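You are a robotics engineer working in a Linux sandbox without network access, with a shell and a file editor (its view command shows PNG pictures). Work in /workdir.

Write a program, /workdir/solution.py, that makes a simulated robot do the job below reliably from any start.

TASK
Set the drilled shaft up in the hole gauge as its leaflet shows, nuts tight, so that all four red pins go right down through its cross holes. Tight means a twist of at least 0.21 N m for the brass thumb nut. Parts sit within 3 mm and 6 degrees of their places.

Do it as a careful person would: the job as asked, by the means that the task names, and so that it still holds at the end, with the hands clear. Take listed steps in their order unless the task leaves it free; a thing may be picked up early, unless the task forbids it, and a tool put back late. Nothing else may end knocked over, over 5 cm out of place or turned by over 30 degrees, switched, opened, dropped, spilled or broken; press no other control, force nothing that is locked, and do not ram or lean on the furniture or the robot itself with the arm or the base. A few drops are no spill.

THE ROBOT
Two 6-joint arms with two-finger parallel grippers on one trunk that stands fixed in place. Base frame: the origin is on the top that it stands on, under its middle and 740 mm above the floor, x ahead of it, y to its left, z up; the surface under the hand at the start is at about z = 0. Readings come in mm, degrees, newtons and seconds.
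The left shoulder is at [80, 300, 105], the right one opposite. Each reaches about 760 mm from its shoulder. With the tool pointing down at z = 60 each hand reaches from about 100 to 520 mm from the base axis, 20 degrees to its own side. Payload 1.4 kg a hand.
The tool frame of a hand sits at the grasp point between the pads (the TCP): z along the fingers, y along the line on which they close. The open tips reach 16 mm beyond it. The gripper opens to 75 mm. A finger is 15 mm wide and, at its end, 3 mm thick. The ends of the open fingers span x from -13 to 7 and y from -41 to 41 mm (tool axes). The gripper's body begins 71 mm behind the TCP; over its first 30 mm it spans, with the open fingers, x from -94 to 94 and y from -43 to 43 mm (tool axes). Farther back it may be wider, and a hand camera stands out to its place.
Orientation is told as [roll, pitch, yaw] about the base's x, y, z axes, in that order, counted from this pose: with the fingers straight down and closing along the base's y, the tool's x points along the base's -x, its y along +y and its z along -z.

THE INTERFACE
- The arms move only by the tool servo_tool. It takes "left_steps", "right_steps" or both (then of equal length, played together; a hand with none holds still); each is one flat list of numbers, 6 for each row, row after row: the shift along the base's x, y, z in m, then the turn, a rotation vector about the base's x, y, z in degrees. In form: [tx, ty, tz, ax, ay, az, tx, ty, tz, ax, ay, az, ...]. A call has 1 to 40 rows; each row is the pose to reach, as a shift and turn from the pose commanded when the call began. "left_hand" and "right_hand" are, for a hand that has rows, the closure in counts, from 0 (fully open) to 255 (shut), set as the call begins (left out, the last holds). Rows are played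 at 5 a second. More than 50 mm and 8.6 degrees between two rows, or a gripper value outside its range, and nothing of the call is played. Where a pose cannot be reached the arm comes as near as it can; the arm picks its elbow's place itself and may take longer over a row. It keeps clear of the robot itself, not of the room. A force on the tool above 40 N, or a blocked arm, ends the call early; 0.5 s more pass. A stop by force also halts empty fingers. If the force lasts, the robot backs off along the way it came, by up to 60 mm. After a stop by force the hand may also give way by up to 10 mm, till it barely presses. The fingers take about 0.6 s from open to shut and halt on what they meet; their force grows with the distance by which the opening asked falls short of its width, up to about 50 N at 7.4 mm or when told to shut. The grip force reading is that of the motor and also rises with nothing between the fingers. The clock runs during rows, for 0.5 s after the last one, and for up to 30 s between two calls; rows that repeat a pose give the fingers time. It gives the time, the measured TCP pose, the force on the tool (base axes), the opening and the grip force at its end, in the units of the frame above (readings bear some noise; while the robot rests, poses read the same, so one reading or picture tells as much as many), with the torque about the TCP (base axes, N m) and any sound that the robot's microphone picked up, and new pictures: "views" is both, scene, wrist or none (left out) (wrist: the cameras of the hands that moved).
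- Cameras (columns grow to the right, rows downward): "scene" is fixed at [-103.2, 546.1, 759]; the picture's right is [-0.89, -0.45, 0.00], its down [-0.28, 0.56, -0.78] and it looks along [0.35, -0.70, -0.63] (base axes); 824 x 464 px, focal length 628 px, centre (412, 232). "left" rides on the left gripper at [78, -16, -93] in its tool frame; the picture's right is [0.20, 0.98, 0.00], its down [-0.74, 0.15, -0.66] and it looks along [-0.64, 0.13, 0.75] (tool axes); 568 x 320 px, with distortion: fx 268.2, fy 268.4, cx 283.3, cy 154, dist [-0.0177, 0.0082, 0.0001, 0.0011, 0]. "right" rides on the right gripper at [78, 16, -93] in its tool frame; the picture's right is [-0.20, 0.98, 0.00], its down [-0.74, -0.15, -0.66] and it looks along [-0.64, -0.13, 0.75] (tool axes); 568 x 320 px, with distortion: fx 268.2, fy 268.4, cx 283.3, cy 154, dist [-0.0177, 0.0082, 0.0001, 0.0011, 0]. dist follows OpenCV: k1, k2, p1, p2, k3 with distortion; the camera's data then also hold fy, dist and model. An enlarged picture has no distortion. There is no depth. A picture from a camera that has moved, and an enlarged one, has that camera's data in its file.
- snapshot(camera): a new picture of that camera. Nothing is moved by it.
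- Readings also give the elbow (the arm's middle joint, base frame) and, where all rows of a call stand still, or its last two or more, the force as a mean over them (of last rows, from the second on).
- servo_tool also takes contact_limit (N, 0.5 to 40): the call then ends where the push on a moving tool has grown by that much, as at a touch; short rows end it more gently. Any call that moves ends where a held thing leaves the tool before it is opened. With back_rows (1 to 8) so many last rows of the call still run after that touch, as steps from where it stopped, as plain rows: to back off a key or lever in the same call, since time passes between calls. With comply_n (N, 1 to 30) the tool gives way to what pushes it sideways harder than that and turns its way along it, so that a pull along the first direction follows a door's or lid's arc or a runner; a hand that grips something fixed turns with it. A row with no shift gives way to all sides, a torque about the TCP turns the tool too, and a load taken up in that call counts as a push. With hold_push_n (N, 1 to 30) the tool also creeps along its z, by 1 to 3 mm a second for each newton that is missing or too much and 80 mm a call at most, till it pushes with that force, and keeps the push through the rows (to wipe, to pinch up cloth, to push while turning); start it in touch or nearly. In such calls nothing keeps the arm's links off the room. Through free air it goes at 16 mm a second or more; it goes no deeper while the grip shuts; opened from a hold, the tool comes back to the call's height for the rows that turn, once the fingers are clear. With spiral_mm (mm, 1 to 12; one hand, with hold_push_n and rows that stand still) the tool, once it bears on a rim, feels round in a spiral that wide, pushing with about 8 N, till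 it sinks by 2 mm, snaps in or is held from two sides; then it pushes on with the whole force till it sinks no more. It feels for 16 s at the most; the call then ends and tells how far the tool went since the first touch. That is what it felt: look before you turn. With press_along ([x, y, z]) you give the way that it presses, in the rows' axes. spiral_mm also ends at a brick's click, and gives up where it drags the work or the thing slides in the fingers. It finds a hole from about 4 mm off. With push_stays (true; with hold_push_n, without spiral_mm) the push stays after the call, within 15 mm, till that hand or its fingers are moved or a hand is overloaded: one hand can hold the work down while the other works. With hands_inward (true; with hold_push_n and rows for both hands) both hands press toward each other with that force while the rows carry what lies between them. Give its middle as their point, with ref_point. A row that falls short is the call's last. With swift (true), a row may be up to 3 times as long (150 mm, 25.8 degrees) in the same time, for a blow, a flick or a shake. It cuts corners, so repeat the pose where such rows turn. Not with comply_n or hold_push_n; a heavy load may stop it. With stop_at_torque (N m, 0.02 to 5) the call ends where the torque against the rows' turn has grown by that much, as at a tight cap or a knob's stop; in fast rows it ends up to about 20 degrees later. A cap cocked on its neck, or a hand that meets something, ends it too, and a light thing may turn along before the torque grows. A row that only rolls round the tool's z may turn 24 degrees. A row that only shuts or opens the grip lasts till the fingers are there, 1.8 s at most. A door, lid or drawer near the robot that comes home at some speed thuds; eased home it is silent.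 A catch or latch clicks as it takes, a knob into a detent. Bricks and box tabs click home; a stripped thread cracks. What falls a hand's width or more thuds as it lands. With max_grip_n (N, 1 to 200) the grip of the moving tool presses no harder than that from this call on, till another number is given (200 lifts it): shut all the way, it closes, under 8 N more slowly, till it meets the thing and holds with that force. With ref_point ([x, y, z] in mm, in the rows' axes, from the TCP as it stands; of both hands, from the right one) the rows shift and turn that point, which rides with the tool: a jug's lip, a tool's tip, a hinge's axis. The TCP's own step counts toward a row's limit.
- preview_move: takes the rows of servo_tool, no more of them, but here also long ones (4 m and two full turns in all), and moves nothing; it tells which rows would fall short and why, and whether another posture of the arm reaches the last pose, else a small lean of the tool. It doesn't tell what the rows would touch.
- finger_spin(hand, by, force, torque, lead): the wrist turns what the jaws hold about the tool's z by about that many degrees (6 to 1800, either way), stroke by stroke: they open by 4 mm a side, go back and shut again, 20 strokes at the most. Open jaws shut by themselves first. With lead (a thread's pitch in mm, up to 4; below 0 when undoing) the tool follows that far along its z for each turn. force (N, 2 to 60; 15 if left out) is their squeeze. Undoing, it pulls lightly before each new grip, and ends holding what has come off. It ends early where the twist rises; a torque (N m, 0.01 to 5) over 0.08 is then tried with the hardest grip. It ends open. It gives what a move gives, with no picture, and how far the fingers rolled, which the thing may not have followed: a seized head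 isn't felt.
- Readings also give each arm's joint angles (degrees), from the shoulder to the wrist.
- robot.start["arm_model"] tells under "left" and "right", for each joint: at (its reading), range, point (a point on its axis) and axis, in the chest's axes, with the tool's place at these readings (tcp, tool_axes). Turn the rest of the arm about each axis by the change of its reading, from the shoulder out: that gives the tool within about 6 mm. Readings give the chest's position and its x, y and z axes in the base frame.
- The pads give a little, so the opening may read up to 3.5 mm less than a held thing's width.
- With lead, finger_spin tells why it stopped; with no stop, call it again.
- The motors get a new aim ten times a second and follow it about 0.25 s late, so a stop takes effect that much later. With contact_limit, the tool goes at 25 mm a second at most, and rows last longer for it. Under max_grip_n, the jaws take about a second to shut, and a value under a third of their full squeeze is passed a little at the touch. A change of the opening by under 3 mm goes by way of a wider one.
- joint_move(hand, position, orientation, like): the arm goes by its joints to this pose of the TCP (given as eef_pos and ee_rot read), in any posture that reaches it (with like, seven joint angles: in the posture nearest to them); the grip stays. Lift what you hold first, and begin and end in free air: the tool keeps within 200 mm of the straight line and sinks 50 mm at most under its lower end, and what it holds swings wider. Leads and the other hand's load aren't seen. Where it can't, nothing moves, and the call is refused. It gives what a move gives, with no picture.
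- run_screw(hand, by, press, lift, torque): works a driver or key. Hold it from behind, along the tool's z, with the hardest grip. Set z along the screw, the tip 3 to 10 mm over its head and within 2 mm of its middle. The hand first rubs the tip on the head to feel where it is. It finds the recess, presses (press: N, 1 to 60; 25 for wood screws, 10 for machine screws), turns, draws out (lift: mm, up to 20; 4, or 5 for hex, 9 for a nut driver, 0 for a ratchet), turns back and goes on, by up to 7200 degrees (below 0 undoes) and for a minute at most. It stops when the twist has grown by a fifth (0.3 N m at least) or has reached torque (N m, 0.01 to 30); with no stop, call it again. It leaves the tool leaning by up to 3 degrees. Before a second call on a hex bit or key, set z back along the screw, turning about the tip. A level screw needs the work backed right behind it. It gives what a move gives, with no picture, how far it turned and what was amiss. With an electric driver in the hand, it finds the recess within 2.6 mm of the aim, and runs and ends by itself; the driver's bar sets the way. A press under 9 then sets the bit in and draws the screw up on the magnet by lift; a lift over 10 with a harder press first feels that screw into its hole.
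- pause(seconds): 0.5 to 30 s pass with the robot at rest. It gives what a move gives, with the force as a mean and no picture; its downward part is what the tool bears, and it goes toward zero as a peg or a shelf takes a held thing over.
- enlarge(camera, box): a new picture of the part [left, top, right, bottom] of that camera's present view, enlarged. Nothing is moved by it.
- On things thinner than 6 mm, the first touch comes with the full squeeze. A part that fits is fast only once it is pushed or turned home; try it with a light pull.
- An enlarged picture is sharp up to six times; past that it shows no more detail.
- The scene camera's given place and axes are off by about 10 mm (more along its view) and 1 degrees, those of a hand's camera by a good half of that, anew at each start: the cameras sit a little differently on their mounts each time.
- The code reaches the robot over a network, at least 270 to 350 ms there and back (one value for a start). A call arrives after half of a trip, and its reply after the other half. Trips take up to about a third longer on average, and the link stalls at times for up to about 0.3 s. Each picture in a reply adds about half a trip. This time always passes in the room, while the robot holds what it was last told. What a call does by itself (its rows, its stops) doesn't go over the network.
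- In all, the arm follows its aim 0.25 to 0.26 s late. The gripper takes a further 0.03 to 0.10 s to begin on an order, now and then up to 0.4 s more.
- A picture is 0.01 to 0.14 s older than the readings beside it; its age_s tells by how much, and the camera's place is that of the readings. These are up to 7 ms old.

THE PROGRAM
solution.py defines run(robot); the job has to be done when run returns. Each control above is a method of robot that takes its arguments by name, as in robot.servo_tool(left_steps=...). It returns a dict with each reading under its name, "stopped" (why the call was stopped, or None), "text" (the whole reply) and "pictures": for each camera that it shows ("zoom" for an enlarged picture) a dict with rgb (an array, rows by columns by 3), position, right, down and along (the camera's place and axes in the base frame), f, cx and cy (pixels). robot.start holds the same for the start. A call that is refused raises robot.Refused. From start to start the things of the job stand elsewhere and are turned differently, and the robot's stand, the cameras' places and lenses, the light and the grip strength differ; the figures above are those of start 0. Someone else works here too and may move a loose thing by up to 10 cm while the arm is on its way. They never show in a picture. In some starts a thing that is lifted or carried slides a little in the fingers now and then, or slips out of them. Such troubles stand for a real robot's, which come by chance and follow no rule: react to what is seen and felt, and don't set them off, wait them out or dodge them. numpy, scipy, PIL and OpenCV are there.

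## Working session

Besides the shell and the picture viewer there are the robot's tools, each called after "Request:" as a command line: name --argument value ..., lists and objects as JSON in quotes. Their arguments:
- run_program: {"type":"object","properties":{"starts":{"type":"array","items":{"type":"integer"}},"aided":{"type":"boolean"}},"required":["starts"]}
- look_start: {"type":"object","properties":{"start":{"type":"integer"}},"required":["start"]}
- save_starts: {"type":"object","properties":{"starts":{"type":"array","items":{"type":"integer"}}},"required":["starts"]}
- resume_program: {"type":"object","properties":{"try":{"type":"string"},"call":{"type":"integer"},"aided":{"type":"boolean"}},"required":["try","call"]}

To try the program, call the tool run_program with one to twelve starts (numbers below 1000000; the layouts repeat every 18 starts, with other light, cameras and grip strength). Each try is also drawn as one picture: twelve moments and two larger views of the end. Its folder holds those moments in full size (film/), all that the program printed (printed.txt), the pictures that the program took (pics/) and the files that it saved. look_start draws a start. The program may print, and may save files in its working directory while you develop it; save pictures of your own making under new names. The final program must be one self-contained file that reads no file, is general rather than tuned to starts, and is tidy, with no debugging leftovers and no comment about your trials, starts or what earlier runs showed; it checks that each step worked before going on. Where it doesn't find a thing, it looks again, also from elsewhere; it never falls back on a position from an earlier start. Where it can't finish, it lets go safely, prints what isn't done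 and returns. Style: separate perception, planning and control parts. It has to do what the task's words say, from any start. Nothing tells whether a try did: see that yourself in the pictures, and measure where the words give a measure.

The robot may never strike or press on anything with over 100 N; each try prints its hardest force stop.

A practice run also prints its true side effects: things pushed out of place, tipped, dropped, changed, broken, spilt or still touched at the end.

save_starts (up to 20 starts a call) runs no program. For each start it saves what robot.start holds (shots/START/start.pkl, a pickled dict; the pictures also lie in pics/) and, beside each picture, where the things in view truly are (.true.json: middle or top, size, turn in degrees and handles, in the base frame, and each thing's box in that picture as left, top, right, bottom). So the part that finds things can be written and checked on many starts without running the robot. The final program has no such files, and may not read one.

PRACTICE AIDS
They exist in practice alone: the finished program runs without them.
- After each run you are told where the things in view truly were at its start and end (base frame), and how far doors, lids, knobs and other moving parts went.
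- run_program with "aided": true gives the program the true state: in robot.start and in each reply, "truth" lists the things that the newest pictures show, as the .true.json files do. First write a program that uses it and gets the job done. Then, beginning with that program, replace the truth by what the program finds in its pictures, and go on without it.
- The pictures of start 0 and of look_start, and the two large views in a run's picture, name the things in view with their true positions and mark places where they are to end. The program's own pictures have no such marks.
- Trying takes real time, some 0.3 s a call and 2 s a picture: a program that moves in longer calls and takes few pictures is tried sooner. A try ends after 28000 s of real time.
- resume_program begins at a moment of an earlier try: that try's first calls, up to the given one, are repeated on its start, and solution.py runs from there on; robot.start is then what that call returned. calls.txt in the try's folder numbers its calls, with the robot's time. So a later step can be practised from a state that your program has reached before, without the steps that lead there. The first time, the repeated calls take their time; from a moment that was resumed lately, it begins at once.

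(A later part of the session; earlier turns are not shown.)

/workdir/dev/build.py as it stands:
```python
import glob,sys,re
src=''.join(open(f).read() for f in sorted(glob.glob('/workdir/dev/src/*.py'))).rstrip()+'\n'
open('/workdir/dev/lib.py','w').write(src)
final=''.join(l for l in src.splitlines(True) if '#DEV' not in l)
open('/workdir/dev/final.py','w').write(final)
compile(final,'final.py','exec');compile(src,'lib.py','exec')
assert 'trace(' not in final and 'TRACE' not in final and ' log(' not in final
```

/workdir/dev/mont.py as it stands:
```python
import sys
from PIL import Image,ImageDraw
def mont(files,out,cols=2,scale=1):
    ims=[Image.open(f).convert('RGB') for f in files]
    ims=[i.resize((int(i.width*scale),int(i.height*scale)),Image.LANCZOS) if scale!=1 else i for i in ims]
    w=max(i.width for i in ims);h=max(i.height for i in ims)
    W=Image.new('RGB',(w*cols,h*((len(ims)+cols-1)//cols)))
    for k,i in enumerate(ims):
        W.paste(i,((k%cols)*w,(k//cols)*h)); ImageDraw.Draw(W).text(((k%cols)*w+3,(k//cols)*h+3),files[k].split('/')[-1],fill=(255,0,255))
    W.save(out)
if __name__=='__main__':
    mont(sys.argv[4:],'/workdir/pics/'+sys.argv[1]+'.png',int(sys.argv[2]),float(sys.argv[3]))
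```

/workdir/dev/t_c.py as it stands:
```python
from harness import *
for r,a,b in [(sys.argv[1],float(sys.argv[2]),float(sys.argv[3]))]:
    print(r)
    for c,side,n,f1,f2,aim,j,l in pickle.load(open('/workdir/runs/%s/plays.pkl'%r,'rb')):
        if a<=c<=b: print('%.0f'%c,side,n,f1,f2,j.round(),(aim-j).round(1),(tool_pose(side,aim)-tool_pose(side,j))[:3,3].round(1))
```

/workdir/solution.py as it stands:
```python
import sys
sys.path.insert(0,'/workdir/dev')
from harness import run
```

```bash
cd /workdir/dev; grep STOP ../runs/039_start146/log.txt | head -1 | cut -c150-; python3 t_c.py 039_start146 400 425 | cut -c1-170; grep -h " short row" ../runs/0[23]*/log.txt | cut -c6-200 | sed -E 's/row [0-9]+//g' | awk '!s[substr($0,1,60)]++' | head -20; ls ../runs/039_start146/ov | sed -n 68,76p | tr '\n' ' '; python3 mont.py a 1 0.9 ../runs/039_start146/ov/072.jpg ../runs/039_start146/ov/073.jpg; cat src/25_hand.py | sed -n 1,155p
```

```text
pose is now the measured one 65.5 [314.2, -281.8, 17.0]
039_start146
401 right 3 grip let_go [  3.  11. 113.  55.  92.   1.] [ 0.  -0.   0.1 -0.1  0.   0. ] [ 0.2  0.2 -0.1]
404 right 10 glide draw_away [  3.   9. 106.  65.  92.   1.] [-0.2 -0.1  0.1 -0.1  0.  -0.1] [-0.2 -0.8 -0.2]
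408 right 10 follow dropping [  6. -39. 156.  20.  97.   3.] [-0.1 -0.5  0.9 -0.4 -0.   0.2] [-2.3 -0.3 -3.6]
412 right 14 glide settle [  6. -34. 158.  11.  96.   3.] [-0.3  0.2  0.4 -0.5 -0.2  0. ] [-0.4 -0.7 -2.2]
415 right 16 glide pick [  6. -27. 159.   4.  96.   2.] [ 0. -0.  0. -0.  0.  0.] [-0.  0. -0.]
417 right 3 grip recover [  6. -27. 159.   3.  96.   2.] [-0.   0.1 -0.1  0.1 -0.  -0. ] [ 0.  -0.1 -0. ]
420 right 10 glide draw_away [  6. -42. 157.  20.  96.   3.] [ 0.4  0.1 -0.7  0.7  0.3  0.2] [0.3 0.9 2.5]
short  (: the arm would meet the robot's body; short by 11.0 mm and 1.0 degrees) [106.6, 39.2, 60.2, 85.6, 119.8, -60.2]
short  (: the arm would meet the robot's body; short by 7.0 mm and 2.0 degrees) [106.7, 39.2, 60.0, 85.3, 119.9, -60.1]
short  (: the arm would meet the robot's body; short by 29.0 mm and 0.0 degrees) [113.5, -9.8, 121.3, 85.7, 78.7, 43.2]
short  (: the arm would meet the robot's body; short by 13.0 mm and 8.0 degrees) [122.3, -10.5, 111.7, 81.0, 109.0, -16.9]
short  (: the arm would meet the robot's body; short by 18.0 mm and 4.0 degrees) [118.1, -12.4, 102.0, 84.2, 117.1, -12.7]
short  (: the arm would meet the robot's body; short by 10.0 mm and 4.0 degrees) [118.1, -12.4, 102.0, 84.2, 117.1, -12.7]
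short  (: the arm would meet the robot's body; short by 14.0 mm and 4.0 degrees) [118.1, -12.3, 101.9, 84.2, 117.2, -12.6]
short  (: the arm would meet the robot's body; short by 12.0 mm and 6.0 degrees) [103.1, -10.1, 117.8, 76.5, 113.5, -30.0]
short  (: joint 4 at its end (1 is at the shoulder); short by 8.0 mm and 4.0 degrees) [69.0, 31.8, 59.6, 87.6, 88.0, 5.1]
short  (: the arm would meet the robot's body; short by 5.0 mm and 1.0 degrees) [88.5, -19.4, 138.4, 60.5, 92.3, -26.8]
short  (: the arm would meet the robot's body; short by 4.0 mm and 1.0 degrees) [107.5, 36.5, 61.7, 86.6, 139.4, -60.9]
short  (: the arm would meet the robot's body; short by 3.0 mm and 1.0 degrees) [107.6, 35.7, 63.3, 85.0, 139.7, -60.7]
068.jpg 069.jpg 070.jpg 071.jpg 072.jpg 073.jpg 074.jpg 075.jpg 076.jpg 

# ======================================================================================
# Perception: the robot's own hands and arms
# ======================================================================================

OPEN = 75.0
MOUNTS = {"right": small_move([77.9, 15.75, -93.5, -29.44, -36.2, 96.93]),
          "left": small_move([77.7, -16.25, -94.7, -34.25, -27.9, 74.75])}
# Sections of a finger: place along the tool's z, far end along its x, thickness.
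FINGER = np.array([(14.0, -8.0, 3.0), (-13.4, -32.0, 7.7), (-50.8, -72.0, 23.3), (-64.0, -85.0, 23.3)])
FINGER_FRONT = 6.3
FINGER_TIP = np.array([(FINGER_FRONT, 0, 16), (0, 0, 16), (-9.8, 0, 12)])


def finger_shape(opening):
    """The edges of the fingers that the hand's camera sees, and the solids that block its view."""
    shape = Shape(pitch=1.5)
    for sign in (1, -1):
        def corner(x, y, z):
            return np.array([x, sign * (y + opening / 2), z])
        tip, tip_out, heel = corner(6.2, -0.5, 13.4), corner(6.2, 3.0, 13.4), corner(-8.1, -0.3, 10.9)
        kink, shoulder, root = corner(6.3, 7.7, -13.4), corner(6.3, 23.3, -50.8), corner(6.3, 23.3, -63.0)
        inward, outward = -sign * Y, sign * Y + 0.3 * Z
        shape.edge(tip_out, kink, X, outward)
        shape.edge(kink + 0.05 * (shoulder - kink), shoulder + 0.05 * (kink - shoulder), X, outward)
        shape.edge(shoulder - 2 * Z, root + 2 * Z, X, sign * Y)
        shape.edge(tip, tip_out, X, Z, 2)
        shape.edge(tip - 6 * Z + 0.35 * sign * Y, corner(6.5, 3.1, -50.6), X, inward, 0.4)
        shape.edge(tip, heel, inward, Z)
        shape.edge(heel, corner(-46.5, 1.9, -32.3), inward, 0.7 * Z - X)
        if sign > 0:
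            shape.edge(root - 2 * Y, root - 16 * Y, X, -Z)
    return shape


def finger_cover(opening):
    cover = Shape()
    for sign in (1, -1):
        for sections in zip(FINGER, FINGER[1:]):
            cover.solid([(x, sign * (opening / 2 + y), z) for z, back, thickness in sections
                         for x in (back, FINGER_FRONT) for y in ((14 - z) / 30 - 0.4, thickness)])
    cover.solid(list(itertools.product((-94, 9), (-48, 48), (-100, -62))))
    return cover


@functools.lru_cache(maxsize=None)
def hand_spheres(opening):
    """Spheres (middle, radius) that wrap the hand, in the tool's frame."""
    rows = []
    for z in (16, 12, 7, 1, -6, -13, -21, -30, -40, -51, -62):
        back, thickness = (np.interp(-z, -FINGER[:, 0], FINGER[:, k]) for k in (1, 2))
        if z == 16:
            back = 0
        places = np.linspace(back, FINGER_FRONT, 2 + int((FINGER_FRONT - back) / (6 + (16 - z) / 8)))
        for x, y, sign in itertools.product(places, (0, thickness), (1, -1)):
            rows.append((x, sign * (opening / 2 + y), z, 0.05 * (16 - z)))
    rows += [(x, y, -86, 22) for x in (-76, -44, -12) for y in (-28, 0, 28)]
    rows += [(-44, 0, -115, 42), (15, 0, -108, 16), (45, 0, -102, 16), (80, -12, -96, 24), (80, 12, -96, 24)]
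    return np.array(rows, float)


class ArmModel:
    """Where a hand and its camera truly are, and the motor angles that take them to a place."""

    # Joint offsets, sag of four joints per N m, move of the arm's foot, move of the camera.
    USUAL = np.r_[0, 0, -1, 0, 0, 0, 0.04, 0.25, 0.1, 0.3, 0, 0, 0, 0, -1, 0, np.zeros(6)]
    SPREAD = np.r_[[2] * 6, 0.04, 0.15, 0.15, 0.3, 12, 12, 6, 1, 1, 1, [0.6] * 3, [0.2] * 3]

    def __init__(self, side):
        self.side = side
        self.foot = np.array([60.0, -300.0 * SIDE[side], 0.0])
        other = self.foot * (1, -1, 1)
        # Lines (end, end, distance) off which the robot keeps this hand: the arms' feet, the parked arm, trunk, mast.
        self.bounds = [(foot + (0, -73, 37), foot + (0, 73, 37), 42) for foot in (self.foot, other)]
        self.bounds += [(self.foot, self.foot + 105 * Z, 38), (other + (10, 0, 70), other + (10, 0, 370), 58),
                        (0 * Z, 110 * Z, 50), (np.array([-21, 0, 117]), np.array([-168, 0, 563]), 24)]
        self.seen_mount = MOUNTS[side]
        self.setbacks = []      # tool poses at which a step has failed
        self._set(self.USUAL)

    def _set(self, errors):
        self.offsets, self.sag = errors[:6], errors[6:10]
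        self.stand = pose(self.foot) @ small_move(errors[10:16]) @ pose(-self.foot)
        self.stand_back = inverse(self.stand)
        self.mount = self.seen_mount @ small_move(errors[16:])

    def _bend(self, joints):
        _, shoulder, elbow, wrist, lean, _ = np.radians(joints)
        pitch = shoulder + elbow + wrist
        at_wrist = 1.7 * np.sin(pitch)
        at_elbow = at_wrist + 5.3 * np.sin(shoulder + elbow - 0.24)
        loads = (at_elbow + 8.8 * np.sin(shoulder), at_elbow, at_wrist, -0.6 * np.cos(lean) * np.cos(pitch))
        bend = self.offsets.copy()
        bend[1:5] += self.sag * loads
        return bend

    def tool(self, joints):
        return self.stand @ tool_pose(self.side, joints + self._bend(joints))

    def camera(self, joints):
        return self.tool(joints) @ self.mount

    def joints(self, tool, margin=-np.inf):
        """Motor angles for a tool pose; None unless all are at least margin inside their ranges."""
        true = solve_joints(self.side, self.stand_back @ tool)
        if true is None:
            return None
        joints = true - self._bend(true - self._bend(true - self.offsets))
        return joints if joint_margin(joints) >= margin else None

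    def gaps(self, joints, carried, obstacles, table=0.0):
        """Gaps around the wrist and the spheres that it carries: first to the robot itself, then to each obstacle."""
        _, _, wrist, roll, tool = (self.stand @ frame for frame in arm_frames(self.side, joints + self._bend(joints)))
        spheres = np.vstack([np.c_[carry(tool, carried[:, :3]), carried[:, 3]],
                             np.r_[wrist[:3, 3], 45], np.r_[roll[:3, 3], 48]])
        shoulder, elbow, _, _, read = arm_frames(self.side, joints)
        points = carry(read @ inverse(tool), spheres[:, :3])
        own = min((line_distances(points, a, b) - spheres[:, 3]).min() - bound
                  for a, b, bound in self.bounds + [(shoulder[:3, 3], elbow[:3, 3], 47)])
        return np.r_[own, obstacles.gaps(spheres, table)]

    def room(self, joints, carried, obstacles, table=0.0):
        return float(self.gaps(joints, carried, obstacles, table).min())

    def find_mount(self, picture):
        """Places the camera on the hand by the open fingers in its picture; gives the fit's score."""
        shape, usual = finger_shape(OPEN), MOUNTS[self.side]
        doubt = spread((3.5, 4.0, 6.5), 0.5, usual)
        fits = [fit_shape(shape, inverse(usual), doubt, [picture], (), (6, 3, 1.5), inverse(usual @ pose(shift)))
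                for shift in itertools.product((-5, 5), (-8, 0, 8), (-6, 6))]
        best = fit_shape(shape, inverse(usual), doubt, [picture], (), (2, 1, 0.6),
                         max(fits, key=lambda fit: fit.support).pose)
        self.mount = self.seen_mount = inverse(best.pose)
        return best.score

    def calibrate(self, landmark, sightings, movable):
        """Fits the arm's errors to sightings (motor angles, pose before the camera) of a landmark.

        Gives the landmark's pose, which may slide on the table if movable, and the misfit.
        """
        def moved(scaled):
            x, y, yaw = scaled[-3:] * (40, 40, 6) * movable
            return landmark @ pose((x, y, 0), rot_z(yaw))

        def misses(scaled):
            self._set(self.USUAL + scaled[:-3] * self.SPREAD)
            place = moved(scaled)
            moves = [as_move(inverse(self.camera(joints) @ seen) @ place) for joints, seen in sightings]
            return np.r_[(np.array(moves) / (0.7, 0.7, 0.7, 0.25, 0.25, 0.25)).ravel(), scaled]

        scaled = np.zeros(len(self.USUAL) + 3)
        for loss in ("linear", "soft_l1"):
            scaled = least_squares(misses, scaled, loss=loss, f_scale=2, ftol=1e-3, max_nfev=15).x
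        return moved(scaled), float(np.median(np.abs(misses(scaled)[:6 * len(sightings)])))
```

View /workdir/pics/a.png

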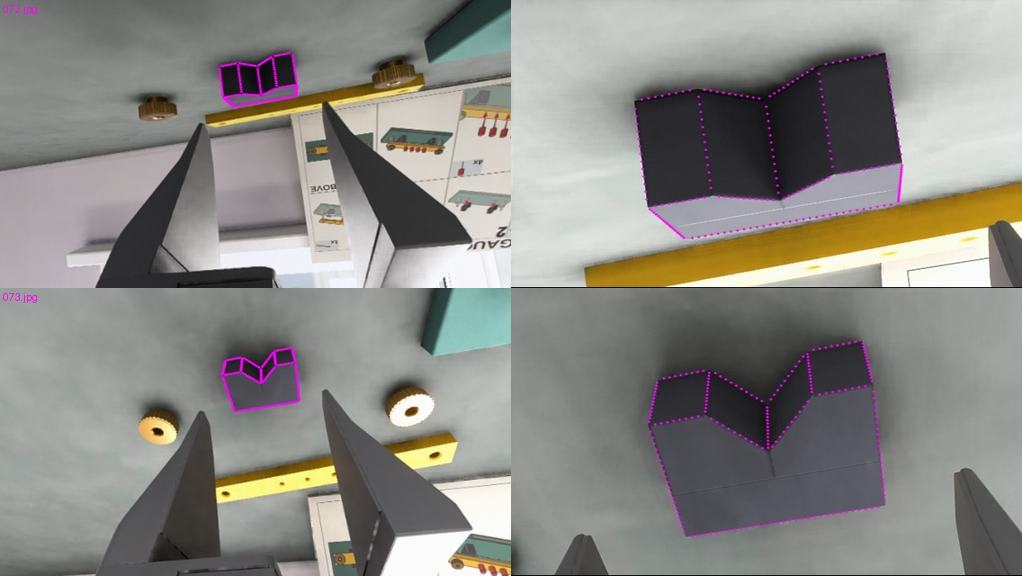

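```bash
cd /workdir/dev; ls; wc -l src/*.py; cat drops.txt stop.txt; cat sol.sh
```

```text
__pycache__
baseobs.pkl
build.py
carries.pkl
dbg.py
drops.txt
e1.py
e2.py
e3.py
e4.py
e5.py
e6.py
ed.py
exp.py
f.sh
final.py
final_035.py
finger.pkl
finger2.pkl
flip.pkl
harness.py
kin.py
kin0.py
lg.sh
lib.py
mont.py
nutviews.pkl
pv.py
self.pkl
self3.pkl
self6.pkl
sol.sh
src
src_013
src_015
src_017
src_027
src_032
src_034
src_038
stop.txt
t_a.py
t_arm.py
t_arm2.py
t_b.py
t_bar.py
t_base.py
t_c.py
t_col.py
t_det.py
t_finger.py
t_finger0.py
t_finger2.py
t_flip.py
t_flip2.py
t_g.py
t_h.py
t_h2.py
t_j.py
t_mc.py
t_nf2.py
t_nf3.py
t_nf4.py
t_nf5.py
t_nf6.py
t_nf7.py
t_nf8.py
t_nflip.py
t_p2.py
t_p3.py
t_p4.py
t_parts.py
t_plan.py
t_q.py
t_r.py
t_r2.py
t_r3.py
t_self.py
t_self2.py
t_self3.py
t_self4.py
t_self5.py
t_self6.py
t_self7.py
t_show.py
tmp_ed.py
truth.py
vw.py
    21 src/00_head.py
   158 src/10_geometry.py
   330 src/20_shape.py
   155 src/25_hand.py
   190 src/30_parts.py
   509 src/40_bench.py
   213 src/50_routes.py
   278 src/55_plan.py
   167 src/60_control.py
   535 src/70_job.py
  2556 total
vee_block vee_block bar thumb_nut
0
#!/bin/bash
cd /workdir/dev; python3 build.py
if [ -z "$1" ]; then L="from harness import run"; else L="import harness; run=harness.resume('/workdir/runs/$1/state_$2.pkl')"; fi
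printf "import sys\nsys.path.insert(0,'/workdir/dev')\n$L\n" > /workdir/solution.py
cd /workdir; python3 -c "import solution"
```

```bash
cd /workdir/dev; cat src/70_job.py
```

```text
# ======================================================================================
# Control: the job
# ======================================================================================

NUT_TORQUE = (0.40, 0.32)   # N m, as read with the wrist's friction of up to 0.1 in it: wanted, and least
GAUGE_AREA = ((100, -650), (430, 250))
THREAD_PITCH = 1.25
MOST_LOOKS = 300            # for missing parts, in the whole job
SHOVE_FORCE = 18            # N, at which a push gives up
ON_STUD = 10.5              # a nut lower than this above its seat has slipped over the stud's end
SQUARE = 0.96               # the cosine of the tilt beyond which a nut hangs crooked on its stud
HOME = (1.6, 2.6)           # how far beside and above its seat a part may seem and count as seated


class Job:
    """Finds the gauge and its parts, and fills the seats step by step."""

    def __init__(self, robot):
        self.arms = {side: Arm(robot, side) for side in SIDE}
        self.models = {}        # of the arms that have been calibrated
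        self.active = None      # the arm that is not parked
        self.move = None        # the carry that was begun last
        self.errand = None      # the tool pose at which the active hand is at work
        self.bench = None
        self.looks_left = MOST_LOOKS

    # ---- Getting about

    def obstacles(self):
        if self.bench is None:
            return Obstacles(ROBOT_BOXES + [UNKNOWN_LAYER])
        return obstacles_of(self.bench, None, [UNKNOWN_LAYER] * self.bench.incomplete)

    def travel(self, arm, joints, **options):
        """Takes an arm to a posture over all that is known, with the other arm out of the way."""
        if self.active is not arm:
            self.turn_to(arm, None)
        carried = hand_spheres(round(max(arm.opening, options.get("opening", 0))))
        if arm.load is not None:
            carried = np.vstack([carried, self.bench.held.kind.spheres_at(arm.load)])
        legs = route(arm.model, arm.aim, joints, self.obstacles(), carried)
        if legs is None:
            raise Trouble("the %s arm finds no free way" % arm.side)
        arm.follow(legs, 40 if arm.load is None else 25, **options)

    def park(self):
        if self.active:
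            self.travel(self.active, PARK)
            self.active = None

    def turn_to(self, arm, errand):
        """Makes an arm the active one, at work at a tool pose."""
        if self.active not in (None, arm):
            self.errand = None
            self.park()
        self.active, self.errand = arm, errand

    def nearest_arm(self, point):
        return min((self.arms[side] for side in self.models),
                   key=lambda arm: norm(point - arm.model.foot) - 80 * (arm is self.active))

    def look_from(self, arm, joints):
        """The view from a posture; None if the arm does not get there."""
        try:
            self.travel(arm, joints, opening=OPEN, look=True)
        except Trouble as trouble:
            print("Giving up a viewpoint:", trouble)
            trace('TROUBLE view', str(trouble))  #DEV
            return None
        return arm.view()

    def look_at(self, arm, points, distance, shunned=()):
        """A view of some points and its line of sight; None for what the arm has no way to get."""
        joints, sight = best_viewpoint(arm.model, points, distance, self.obstacles(), arm.aim, shunned)
        return None if joints is None else self.look_from(arm, joints), sight

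    # ---- Getting to know the arms and the bench

    def prepare(self):
        for arm in self.arms.values():
            arm.follow([straight(arm.model, arm.tool, shifted(arm.tool, (-25, 0, 90)))])
            self.travel(arm, PARK, look=True)
            arm.cast = arm.cast * arm.view().pictures[0].colour_cast()
            self.active = None
        self.locate_gauge()
        for arm in self.arms.values():
            self.calibrate(arm)
        if not self.models:
            raise Deadlock("the hands' pictures of the gauge's base do not agree")

    def locate_gauge(self):
        """Looks over the table for the base, and again at each patch of its colour."""
        for side, x, y in itertools.product(SIDE, (260, 330, 200), (-100, -350, 30, -500)):
            target, shunned = np.array([x, y, 0.0]), []
            for _ in range(3):
                view, sight = self.look_at(self.arms[side], [target], 320, shunned)
                fit = view and find_base(view, GAUGE_AREA)
                if fit:
                    self.bench = Bench(pose((*fit.pose[:2, 3], 0), rot_z(heading(fit.pose[:3, 0]) % 180 - 180)))
                    return
                patches = footprints(view, BASE.lies[0], GAUGE_AREA, 1) if view else []
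                if not patches:
                    break
                target, shunned = patches[0][1][:3, 3], shunned + [sight]
        raise Deadlock("the gauge's base was not found")

    def calibrate(self, arm):
        """Fits an arm's model to views of the base from unlike postures; the first arm also fixes the base."""
        model, frame, views = arm.model, self.bench.frame, []

        def refit():
            fits = [(view, sight_base(view, frame)) for view in views]
            sightings = [(view.joints, inverse(view.camera) @ fit.pose) for view, fit in fits if fit]
            return len(sightings), model.calibrate(frame, sightings, not self.models) if sightings else (frame, np.inf)

        for count in (4, 7, 8, 9):
            postures = varied_viewpoints(model, frame[:3, 3] + 15 * Z, self.obstacles(), arm.aim, count)
            views += filter(None, [self.look_from(arm, joints) for joints in postures])
            if not views:
                return
            model.find_mount(mean_picture([view.pictures[0] for view in views]))
            seen, (frame, error) = refit()
            trace('calibrated', model, frame, seen, error)  #DEV
            if seen >= 8 and error < 1.2:
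                break
        if seen >= 5 and error < 2:
            self.bench = self.bench if self.models else Bench(frame)
            self.models[arm.side] = model

    def search(self, kind):
        """Looks about for what is missing, and longer if no part of the kind now needed is known."""
        bench = self.bench
        while bench.incomplete and self.looks_left and len(bench.looks) < (22 if bench.spares(kind) else 45):
            self.looks_left -= 1
            if len(bench.looks) == 14:
                bench.upset.update(PARTS)
            points = next_look(bench, (self.active or self.arms["right"]).model.foot)
            target = points.mean(0)
            shunned = [sight for point, sight in bench.looks if sight is not None and norm(point - target) < 70]
            view, sight = self.look_at(self.nearest_arm(target), points, 200 if shunned else 260, shunned)
            bench.looks.append((target, sight))
            if view:
                bench.review(view)
            trace('search', self.active.side, target, view, bench)  #DEV

    def find(self, seats):
        """Makes sure that a part for some like seats is known; gives False if one turns out to be in its seat."""
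        kind = seats[0].kind
        for _ in range(3):
            self.search(kind)
            if self.bench.spares(kind):
                return True
            if any(self.inspect(seat) for seat in seats):
                return False
            self.bench.doubt(kind)
        raise Deadlock("no %s was found" % kind.name)

    # ---- Picking up and putting down

    def pick(self, move):
        """Takes hold of a thing and lifts it free; gives False if it is no longer where it was seen."""
        arm, thing, grip, bench = self.arms[move.side], move.thing, move.grip, self.bench
        thing.pose, thing.distance = move.take.pose, np.inf
        self.turn_to(arm, thing.pose @ grip.tool)
        self.travel(arm, arm.reach(self.errand @ pose(-STAND_OFF * Z)), opening=move.take.opening, look=True)
        view = arm.view()
        view.zoom(thing.corners, 10)
        if not bench.confirm(view, thing):
            arm.model.setbacks.append(self.errand)
            bench.lose(thing, thing.middle)
            return False
        if outdated(move):
            return False
        arm.settle(thing.pose @ grip.tool @ pose(-24 * Z), 6)
        for _ in range(3):
            arm.glide(thing.pose @ grip.tool, 3, 1.6, 6, look=True)
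            view = arm.view()
            view.zoom(thing.corners, 5)
            covariance = level_spread(thing.pose, 1.5, 1, 1, 2)
            begins = scatter(thing.pose, covariance, 8)
            fit = bench.measure(view, thing, thing.pose, covariance, (3, 1.5, 0.8, 0.5), begins)
            trace('at grip', thing.kind, view, fit, (inverse(arm.tool) @ fit.pose @ grip.tool)[:3, 3], thing.pose)  #DEV
            if fit.score < 0.5:
                bench.lose(thing, thing.middle, True)
                raise Trouble("the %s is not seen between the fingers" % thing.kind.name)
            thing.pose = fit.pose
            if outdated(move, 2):
                raise Trouble("the %s lies otherwise than it seemed" % thing.kind.name)
            miss = (inverse(arm.tool) @ thing.pose @ grip.tool)[:3, 3]
            if np.all(np.abs(miss) < (2, 2, 2.2)):
                break
        thing.hemmed_in = True
        if norm(miss) > 7:
            raise Trouble("the fingers do not get round the %s" % thing.kind.name)
        arm.grip(0)
        trace('gripped', arm.opening, grip.width)  #DEV
        if not -4 < arm.opening - grip.width < 2:
            raise Trouble("the fingers did not close on the %s" % thing.kind.name)
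        height = lift_height(bench, thing) + 8
        bench.loose.remove(thing)
        bench.held, arm.load, self.move = thing, pose(miss * (1, 0, 1)) @ inverse(grip.tool), move
        arm.rise(height, look=True)
        self.sight_load(arm, arm.view())
        return True

    def shove(self, move):
        """Pushes a thing along with shut fingers, after which it has to be found anew."""
        arm, thing, bench = self.arms[move.side], move.thing, self.bench
        shift = (move.put.pose - move.take.pose)[:3, 3]
        self.turn_to(arm, thing.pose @ move.grip.tool)
        self.travel(arm, arm.reach(self.errand @ pose(-STAND_OFF * Z)), opening=0, look=True)
        view = arm.view()
        view.zoom(thing.corners, 10)
        there = bench.confirm(view, thing) is not False
        tool = shifted(self.errand, (thing.pose @ move.grip.tool - self.errand)[:3, 3] * (1, 1, 0))
        bench.lose(thing, thing.middle + shift, True)
        if there:
            arm.settle(tool @ pose(-24 * Z), 6)
            arm.glide(tool, 3, 1.6, 6)
            arm.glide(shifted(tool, shift), 3, contact_limit=SHOVE_FORCE)
            arm.back_off()
        arm.model.setbacks.append(self.errand)
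        self.errand = None

    def sight_load(self, arm, view):
        load = self.bench.sight_load(view, arm.tool, arm.load)
        if load is None:
            raise Trouble("the %s is not seen in the hand" % self.bench.held.kind.name)
        arm.load, self.bench.held.pose = load, arm.tool @ load

    def let_go(self, arm, opening):
        """Opens the fingers without strain on what they hold, and draws the hand back."""
        arm.glide(arm.tool, 2, 1.2, 5)
        thing = Thing(self.bench.held.kind, arm.tool @ arm.load)
        self.bench.loose.append(thing)
        self.bench.held = arm.load = None
        arm.grip(opening)
        arm.back_off(look=True)
        self.errand = None
        return thing

    def set_down(self, arm, hold):
        self.travel(arm, arm.reach(shifted(hold.pose, 18 * Z) @ inverse(arm.load)), look=True)
        view = arm.view()
        load = self.bench.sight_load(view, arm.tool, arm.load)
        arm.load = arm.load if load is None else load
        tool = hold.pose @ inverse(arm.load)
        arm.settle(shifted(tool, 8 * Z))
        arm.glide(shifted(tool, -3 * Z), 1.5)
        thing = self.let_go(arm, hold.opening)
        thing.level -= thing.corners[:, 2].min()
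        if not self.bench.confirm(arm.view(), thing):
            self.bench.lose(thing, thing.middle, True)

    # ---- Fitting parts into the gauge

    def sight_gauge(self, view, frame):
        frame = self.bench.sight_gauge(view, frame)
        if frame is None:
            raise Trouble("the gauge is not seen clearly")
        return frame

    def insert(self, arm, seat, hold):
        """Lines the held part up over its seat and lowers it, by what the pictures show of both."""
        frame = self.bench.frame
        goal = inverse(frame) @ hold.pose
        short = goal[2, 3] - seat.pose[2, 3]
        seat = seat._replace(pose=shifted(goal, -short * Z))
        floor = ON_STUD - 2 if seat.kind is NUT else short

        def tool_at(height):
            return frame @ shifted(seat.pose, height * Z) @ inverse(arm.load)

        def sight():
            nonlocal frame
            view = arm.view()
            self.sight_load(arm, view)
            frame = self.sight_gauge(view, frame)
            trace('sight', seat, carry(inverse(frame) @ self.bench.held.pose, seat.feelers) - carry(goal, seat.feelers) + short * Z, inverse(frame) @ arm.model.tool(arm.aim) @ arm.load, arm)  #DEV
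            return misfit(seat, inverse(frame) @ self.bench.held.pose)

        def line_up():
            for allowed in (0.7, 0.85, 1, 1.2, 1.5, 2, 3):
                arm.settle(tool_at(seat.entry + HOVER), look=True)
                aside, height = sight()
                if aside < allowed:
                    return height
            raise Trouble("the %s cannot be lined up" % seat.name)

        def lower(height):
            stirs = 0
            while True:
                aimed = max(height - 10, floor - 3.5)
                arm.glide(tool_at(aimed), 1.5, look=True)
                height = sight()[1]
                stalled = height > aimed + 4.5
                if (height < floor + 1.5 and aimed < floor - 1) or (stalled and stirs == 2):
                    return height
                if stalled:
                    stirs += 1
                    arm.stir(tool_at(height - 2.5), 2 + 1.5 * stirs)

        self.travel(arm, arm.reach(tool_at(seat.entry + HOVER + 8)), look=True)
        sight()
        for allowed in (3 if seat.kind is SHAFT else 5, 5, 6, 6):
            height = lower(line_up())
            if height < np.clip(seat.entry - 3, floor + 3, floor + allowed):
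                return self.let_go(arm, hold.opening)
            if abs(height - seat.entry) < 3.5:
                # The part bears on the seat's mouth, so the pictures misjudge its distance by what it seems off that.
                line = carry(inverse(frame), arm.model.camera(arm.joints)[:3, 3]) - seat.pose[:3, 3]
                seat = seat._replace(pose=shifted(seat.pose, (height - seat.entry) * line / line[2]))
            arm.glide(tool_at(seat.entry + HOVER + 2), 3, look=True)
            sight()
        raise Trouble("the %s does not go into its seat" % seat.name)

    def inspect(self, seat, thing=None, view=None):
        """Finds out what stands in a seat, where a thing was left, and notes it; gives whether anything does."""
        bench, shunned = self.bench, []
        target = carry(bench.frame @ seat.pose, seat.kind.middle)
        bench.loose = [other for other in bench.loose if other is not thing]
        bench.mark(seat, False)
        for _ in range(3):
            if view is None:
                view, sight = self.look_at(self.nearest_arm(target), [target], 190, shunned)
                shunned += [sight] if view else []
            frame = view and bench.sight_gauge(view, bench.frame, seat)
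            place = None if frame is None else bench.sight_seat(view, frame, seat)
            if place is not None:
                if seat.kind is not NUT and np.all(np.less(misfit(seat, place), HOME)):
                    bench.mark(seat, True)
                else:
                    bench.loose.append(Thing(seat.kind, bench.frame @ place))
                return True
            view = None
        return False

    def tighten(self, seat, nut):
        """Turns a nut that sits on its stud down, stroke by stroke, until it bears the wanted twist."""
        bench, frame = self.bench, self.bench.frame
        side, first, last = plan_strokes(self.models, bench, seat)
        trace('strokes', side, first, last)  #DEV
        if first - last < 40:
            raise Trouble("no hand can turn the %s" % seat.name)
        arm, heights, wanted = self.arms[side], [], NUT_TORQUE[0]

        def sight():
            nonlocal frame
            view = arm.view()
            frame = self.sight_gauge(view, frame)
            place = bench.sight_seat(view, frame, seat)
            if place is None or place[2, 2] < SQUARE:
                arm.back_off()
                self.errand = None
                if not self.inspect(seat, nut):
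                    bench.lose(nut, nut.middle, True)
                raise Trouble("the %s is not seen square on its stud" % seat.name)
            nut.pose = bench.frame @ place
            return misfit(seat, place)[1]

        def on_thread(yaw):
            return nut_tool(frame, seat, yaw, height - 1 + THREAD_PITCH * (yaw - first) / 360)

        self.turn_to(arm, nut_tool(frame, seat, first, 0))
        self.travel(arm, arm.reach(nut_tool(frame, seat, first, 40)), opening=NUT_OPENING, look=True)
        height = sight()
        arm.settle(nut_tool(frame, seat, first, height + 18))
        window = 1 + 900 // (first - last)
        while len(heights) <= window or heights[-1] < heights[-1 - window] - 1:
            for _ in range(3):
                arm.glide(nut_tool(frame, seat, first, height), 3, 1.8, 5, look=True)
                height = sight()
                miss = (inverse(arm.tool) @ nut_tool(frame, seat, first, height))[:3, 3]
                trace('miss', miss)  #DEV
                if np.all(np.abs(miss) < (2, 2, 1.5)):
                    break
            heights.append(height)
            arm.grip(0)
            if abs(arm.opening - NUT.grips[0].width) > 4:
                raise Trouble("the fingers did not close on the %s" % seat.name)
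            yaw, twist = self.stroke(arm, on_thread, first, last, wanted)
            arm.glide(arm.tool, 2, 0.0, 0)
            arm.grip(NUT_OPENING)
            if twist >= wanted and height < 3:
                arm.back_off(look=True)
                if sight() < HOME[1]:
                    self.errand = None
                    bench.loose.remove(nut)
                    return bench.mark(seat, True)
            if twist:
                wanted = max(wanted - 0.03, NUT_TORQUE[1])
            yaws = np.linspace(yaw, first, 2 + int((first - yaw) / 16))[1:]
            arm.play([arm.reach(nut_tool(frame, seat, angle, height + 1.5)) for angle in yaws], swift=True)
        raise Trouble("the %s does not go down its stud" % seat.name)

    def stroke(self, arm, tool_at, first, last, wanted):
        """Turns a gripped nut from one yaw toward another; gives the yaw reached and the twist that it bore."""
        def present_yaw():
            return first - (heading(tool_at(first)[:3, 0]) - heading(arm.tool[:3, 0]) + 60) % 360 + 60

        def log(tag):  #DEV
            trace(tag, round(present_yaw(), 1), (inverse(tool_at(present_yaw())) @ arm.tool)[:3, 3], arm.aim - arm.joints, arm.reply[arm.side + '_moment'], arm.reply[arm.side + '_ft_force'], arm.opening)  #DEV
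        try:
            arm.play([arm.reach(tool_at(yaw)) for yaw in np.arange(first, last, -6)[1:]], stop_at_torque=0.2)
            log('turned')  #DEV
            return present_yaw(), 0
        except Stopped:
            log('resisted')  #DEV
            twists = [0, 0, 0]
        for yaw in np.arange(present_yaw(), last, -3)[1:24]:
            arm.play([arm.reach(tool_at(yaw))] * 2)
            log('twist')  #DEV
            twists = sorted(twists + [arm.reply[arm.side + "_moment"][2]])[-3:]
            if np.mean(twists) >= wanted:
                break
        return present_yaw(), np.mean(twists)

    # ---- The steps, and what is done when one goes wrong

    def advance(self, seats):
        """Does the next thing toward filling one of some like seats."""
        bench, kind = self.bench, seats[0].kind
        for seat in seats if kind is NUT else ():
            nut = occupant(bench, seat)
            if nut and nut.pose[2, 2] > SQUARE and misfit(seat, bench.in_gauge(nut))[1] < ON_STUD:
                return self.tighten(seat, nut)
        if not self.find(seats):
            return
        trace('plan', self)  #DEV
        move = plan_move(self.models, bench, seats)
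        trace('move', seats[0], move)  #DEV
        if move is None:
            for thing in bench.spares(kind):
                bench.lose(thing, thing.middle, True)
            raise Trouble("no hand can bring in the %s" % kind.name)
        if not move.grip.width:
            return self.shove(move)
        if not self.pick(move):
            self.errand = None
            return
        arm, self.errand = self.arms[move.side], move.put.pose @ move.grip.tool
        if move.seat is None:
            return self.set_down(arm, move.put)
        thing = self.insert(arm, move.seat, move.put)
        if not self.inspect(move.seat, thing, arm.view()):
            bench.lose(thing, thing.middle, True)

    def recover(self):
        """Frees the hand after a step has gone wrong, and notes what has become of its load."""
        arm, bench, thing = self.active, self.bench, self.bench.held
        if self.errand is None:
            return
        gripped = thing is not None and arm.opening > self.move.grip.width - 5
        if gripped or thing is None:
            arm.model.setbacks.append(self.errand)
        if gripped:
            arm.rise(max(0, BAR_LEVEL + 35 - carry(arm.tool @ arm.load, thing.kind.shape.corners)[:, 2].min()))
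            grip = Grip(inverse(arm.load), self.move.grip.width, 0)
            hold = plan_put_aside(arm.model, bench, grip, self.move.take.pose[:3, :3])
            if hold:
                self.errand = hold.pose @ inverse(arm.load)
                return self.set_down(arm, hold)
        if thing:
            thing.pose = arm.tool @ arm.load
            bench.held = arm.load = None
        self.errand = None
        arm.grip(min(arm.opening + 16, OPEN))
        try:
            arm.back_off()
        finally:
            if thing:
                self.trace_fall(thing)

    def trace_fall(self, thing):
        """Notes a part that has left the hand; one that fell by the gauge may be in its seat, or have hit the shaft."""
        bench, seat = self.bench, self.move.seat
        if not (seat and misfit(seat, bench.in_gauge(thing))[0] < 15 and self.inspect(seat)):
            bench.lose(thing, thing.middle, True)
        if thing.kind is BAR and norm(bench.in_gauge(thing)[:2, 3]) < 220:
            self.recheck(STEPS[1])

    def recheck(self, seats):
        for seat in seats:
            if seat.name in self.bench.seated and not self.inspect(seat):
                self.bench.lose(Thing(seat.kind, pose()), carry(self.bench.frame, seat.pose[:3, 3]), True)

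    def fill(self):
        """Works at the first step that has empty seats until none is left."""
        troubled, tries = False, Counter()
        while troubled or self.undone():
            empty = self.undone() or SEATS[-1:]
            seats = [seat for seat in empty if seat.kind is empty[0].kind]
            tries[seats[0].name] += 1
            if tries[seats[0].name] > 30:
                raise Deadlock("too many tries at the " + seats[0].name)
            try:
                self.recover() if troubled else self.advance(seats)
                troubled = False
            except Trouble as trouble:
                print("Trying again:", trouble)
                trace('TROUBLE', str(trouble))  #DEV
                troubled = True

    def assemble(self):
        self.fill()
        self.recheck(STEPS[-1])
        self.fill()

    def withdraw(self):
        """Puts down what is held and takes the hands clear."""
        for _ in range(3):
            try:
                if self.bench:
                    self.recover()
                return self.park()
            except Trouble as trouble:
                print("While taking the hands clear:", trouble)

    def undone(self):
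        return [seat for seat in SEATS if not (self.bench and seat.name in self.bench.seated)]


def run(robot):
    job = Job(robot)
    trace('job', job)  #DEV
    try:
        job.prepare()
        job.assemble()
    except (Trouble, Deadlock) as reason:
        print("Stopping:", reason)
    job.withdraw()
    undone = ", ".join(seat.name for seat in job.undone())
    print("Not done: " + undone if undone else "The shaft is set up, with all four pins down.")
```

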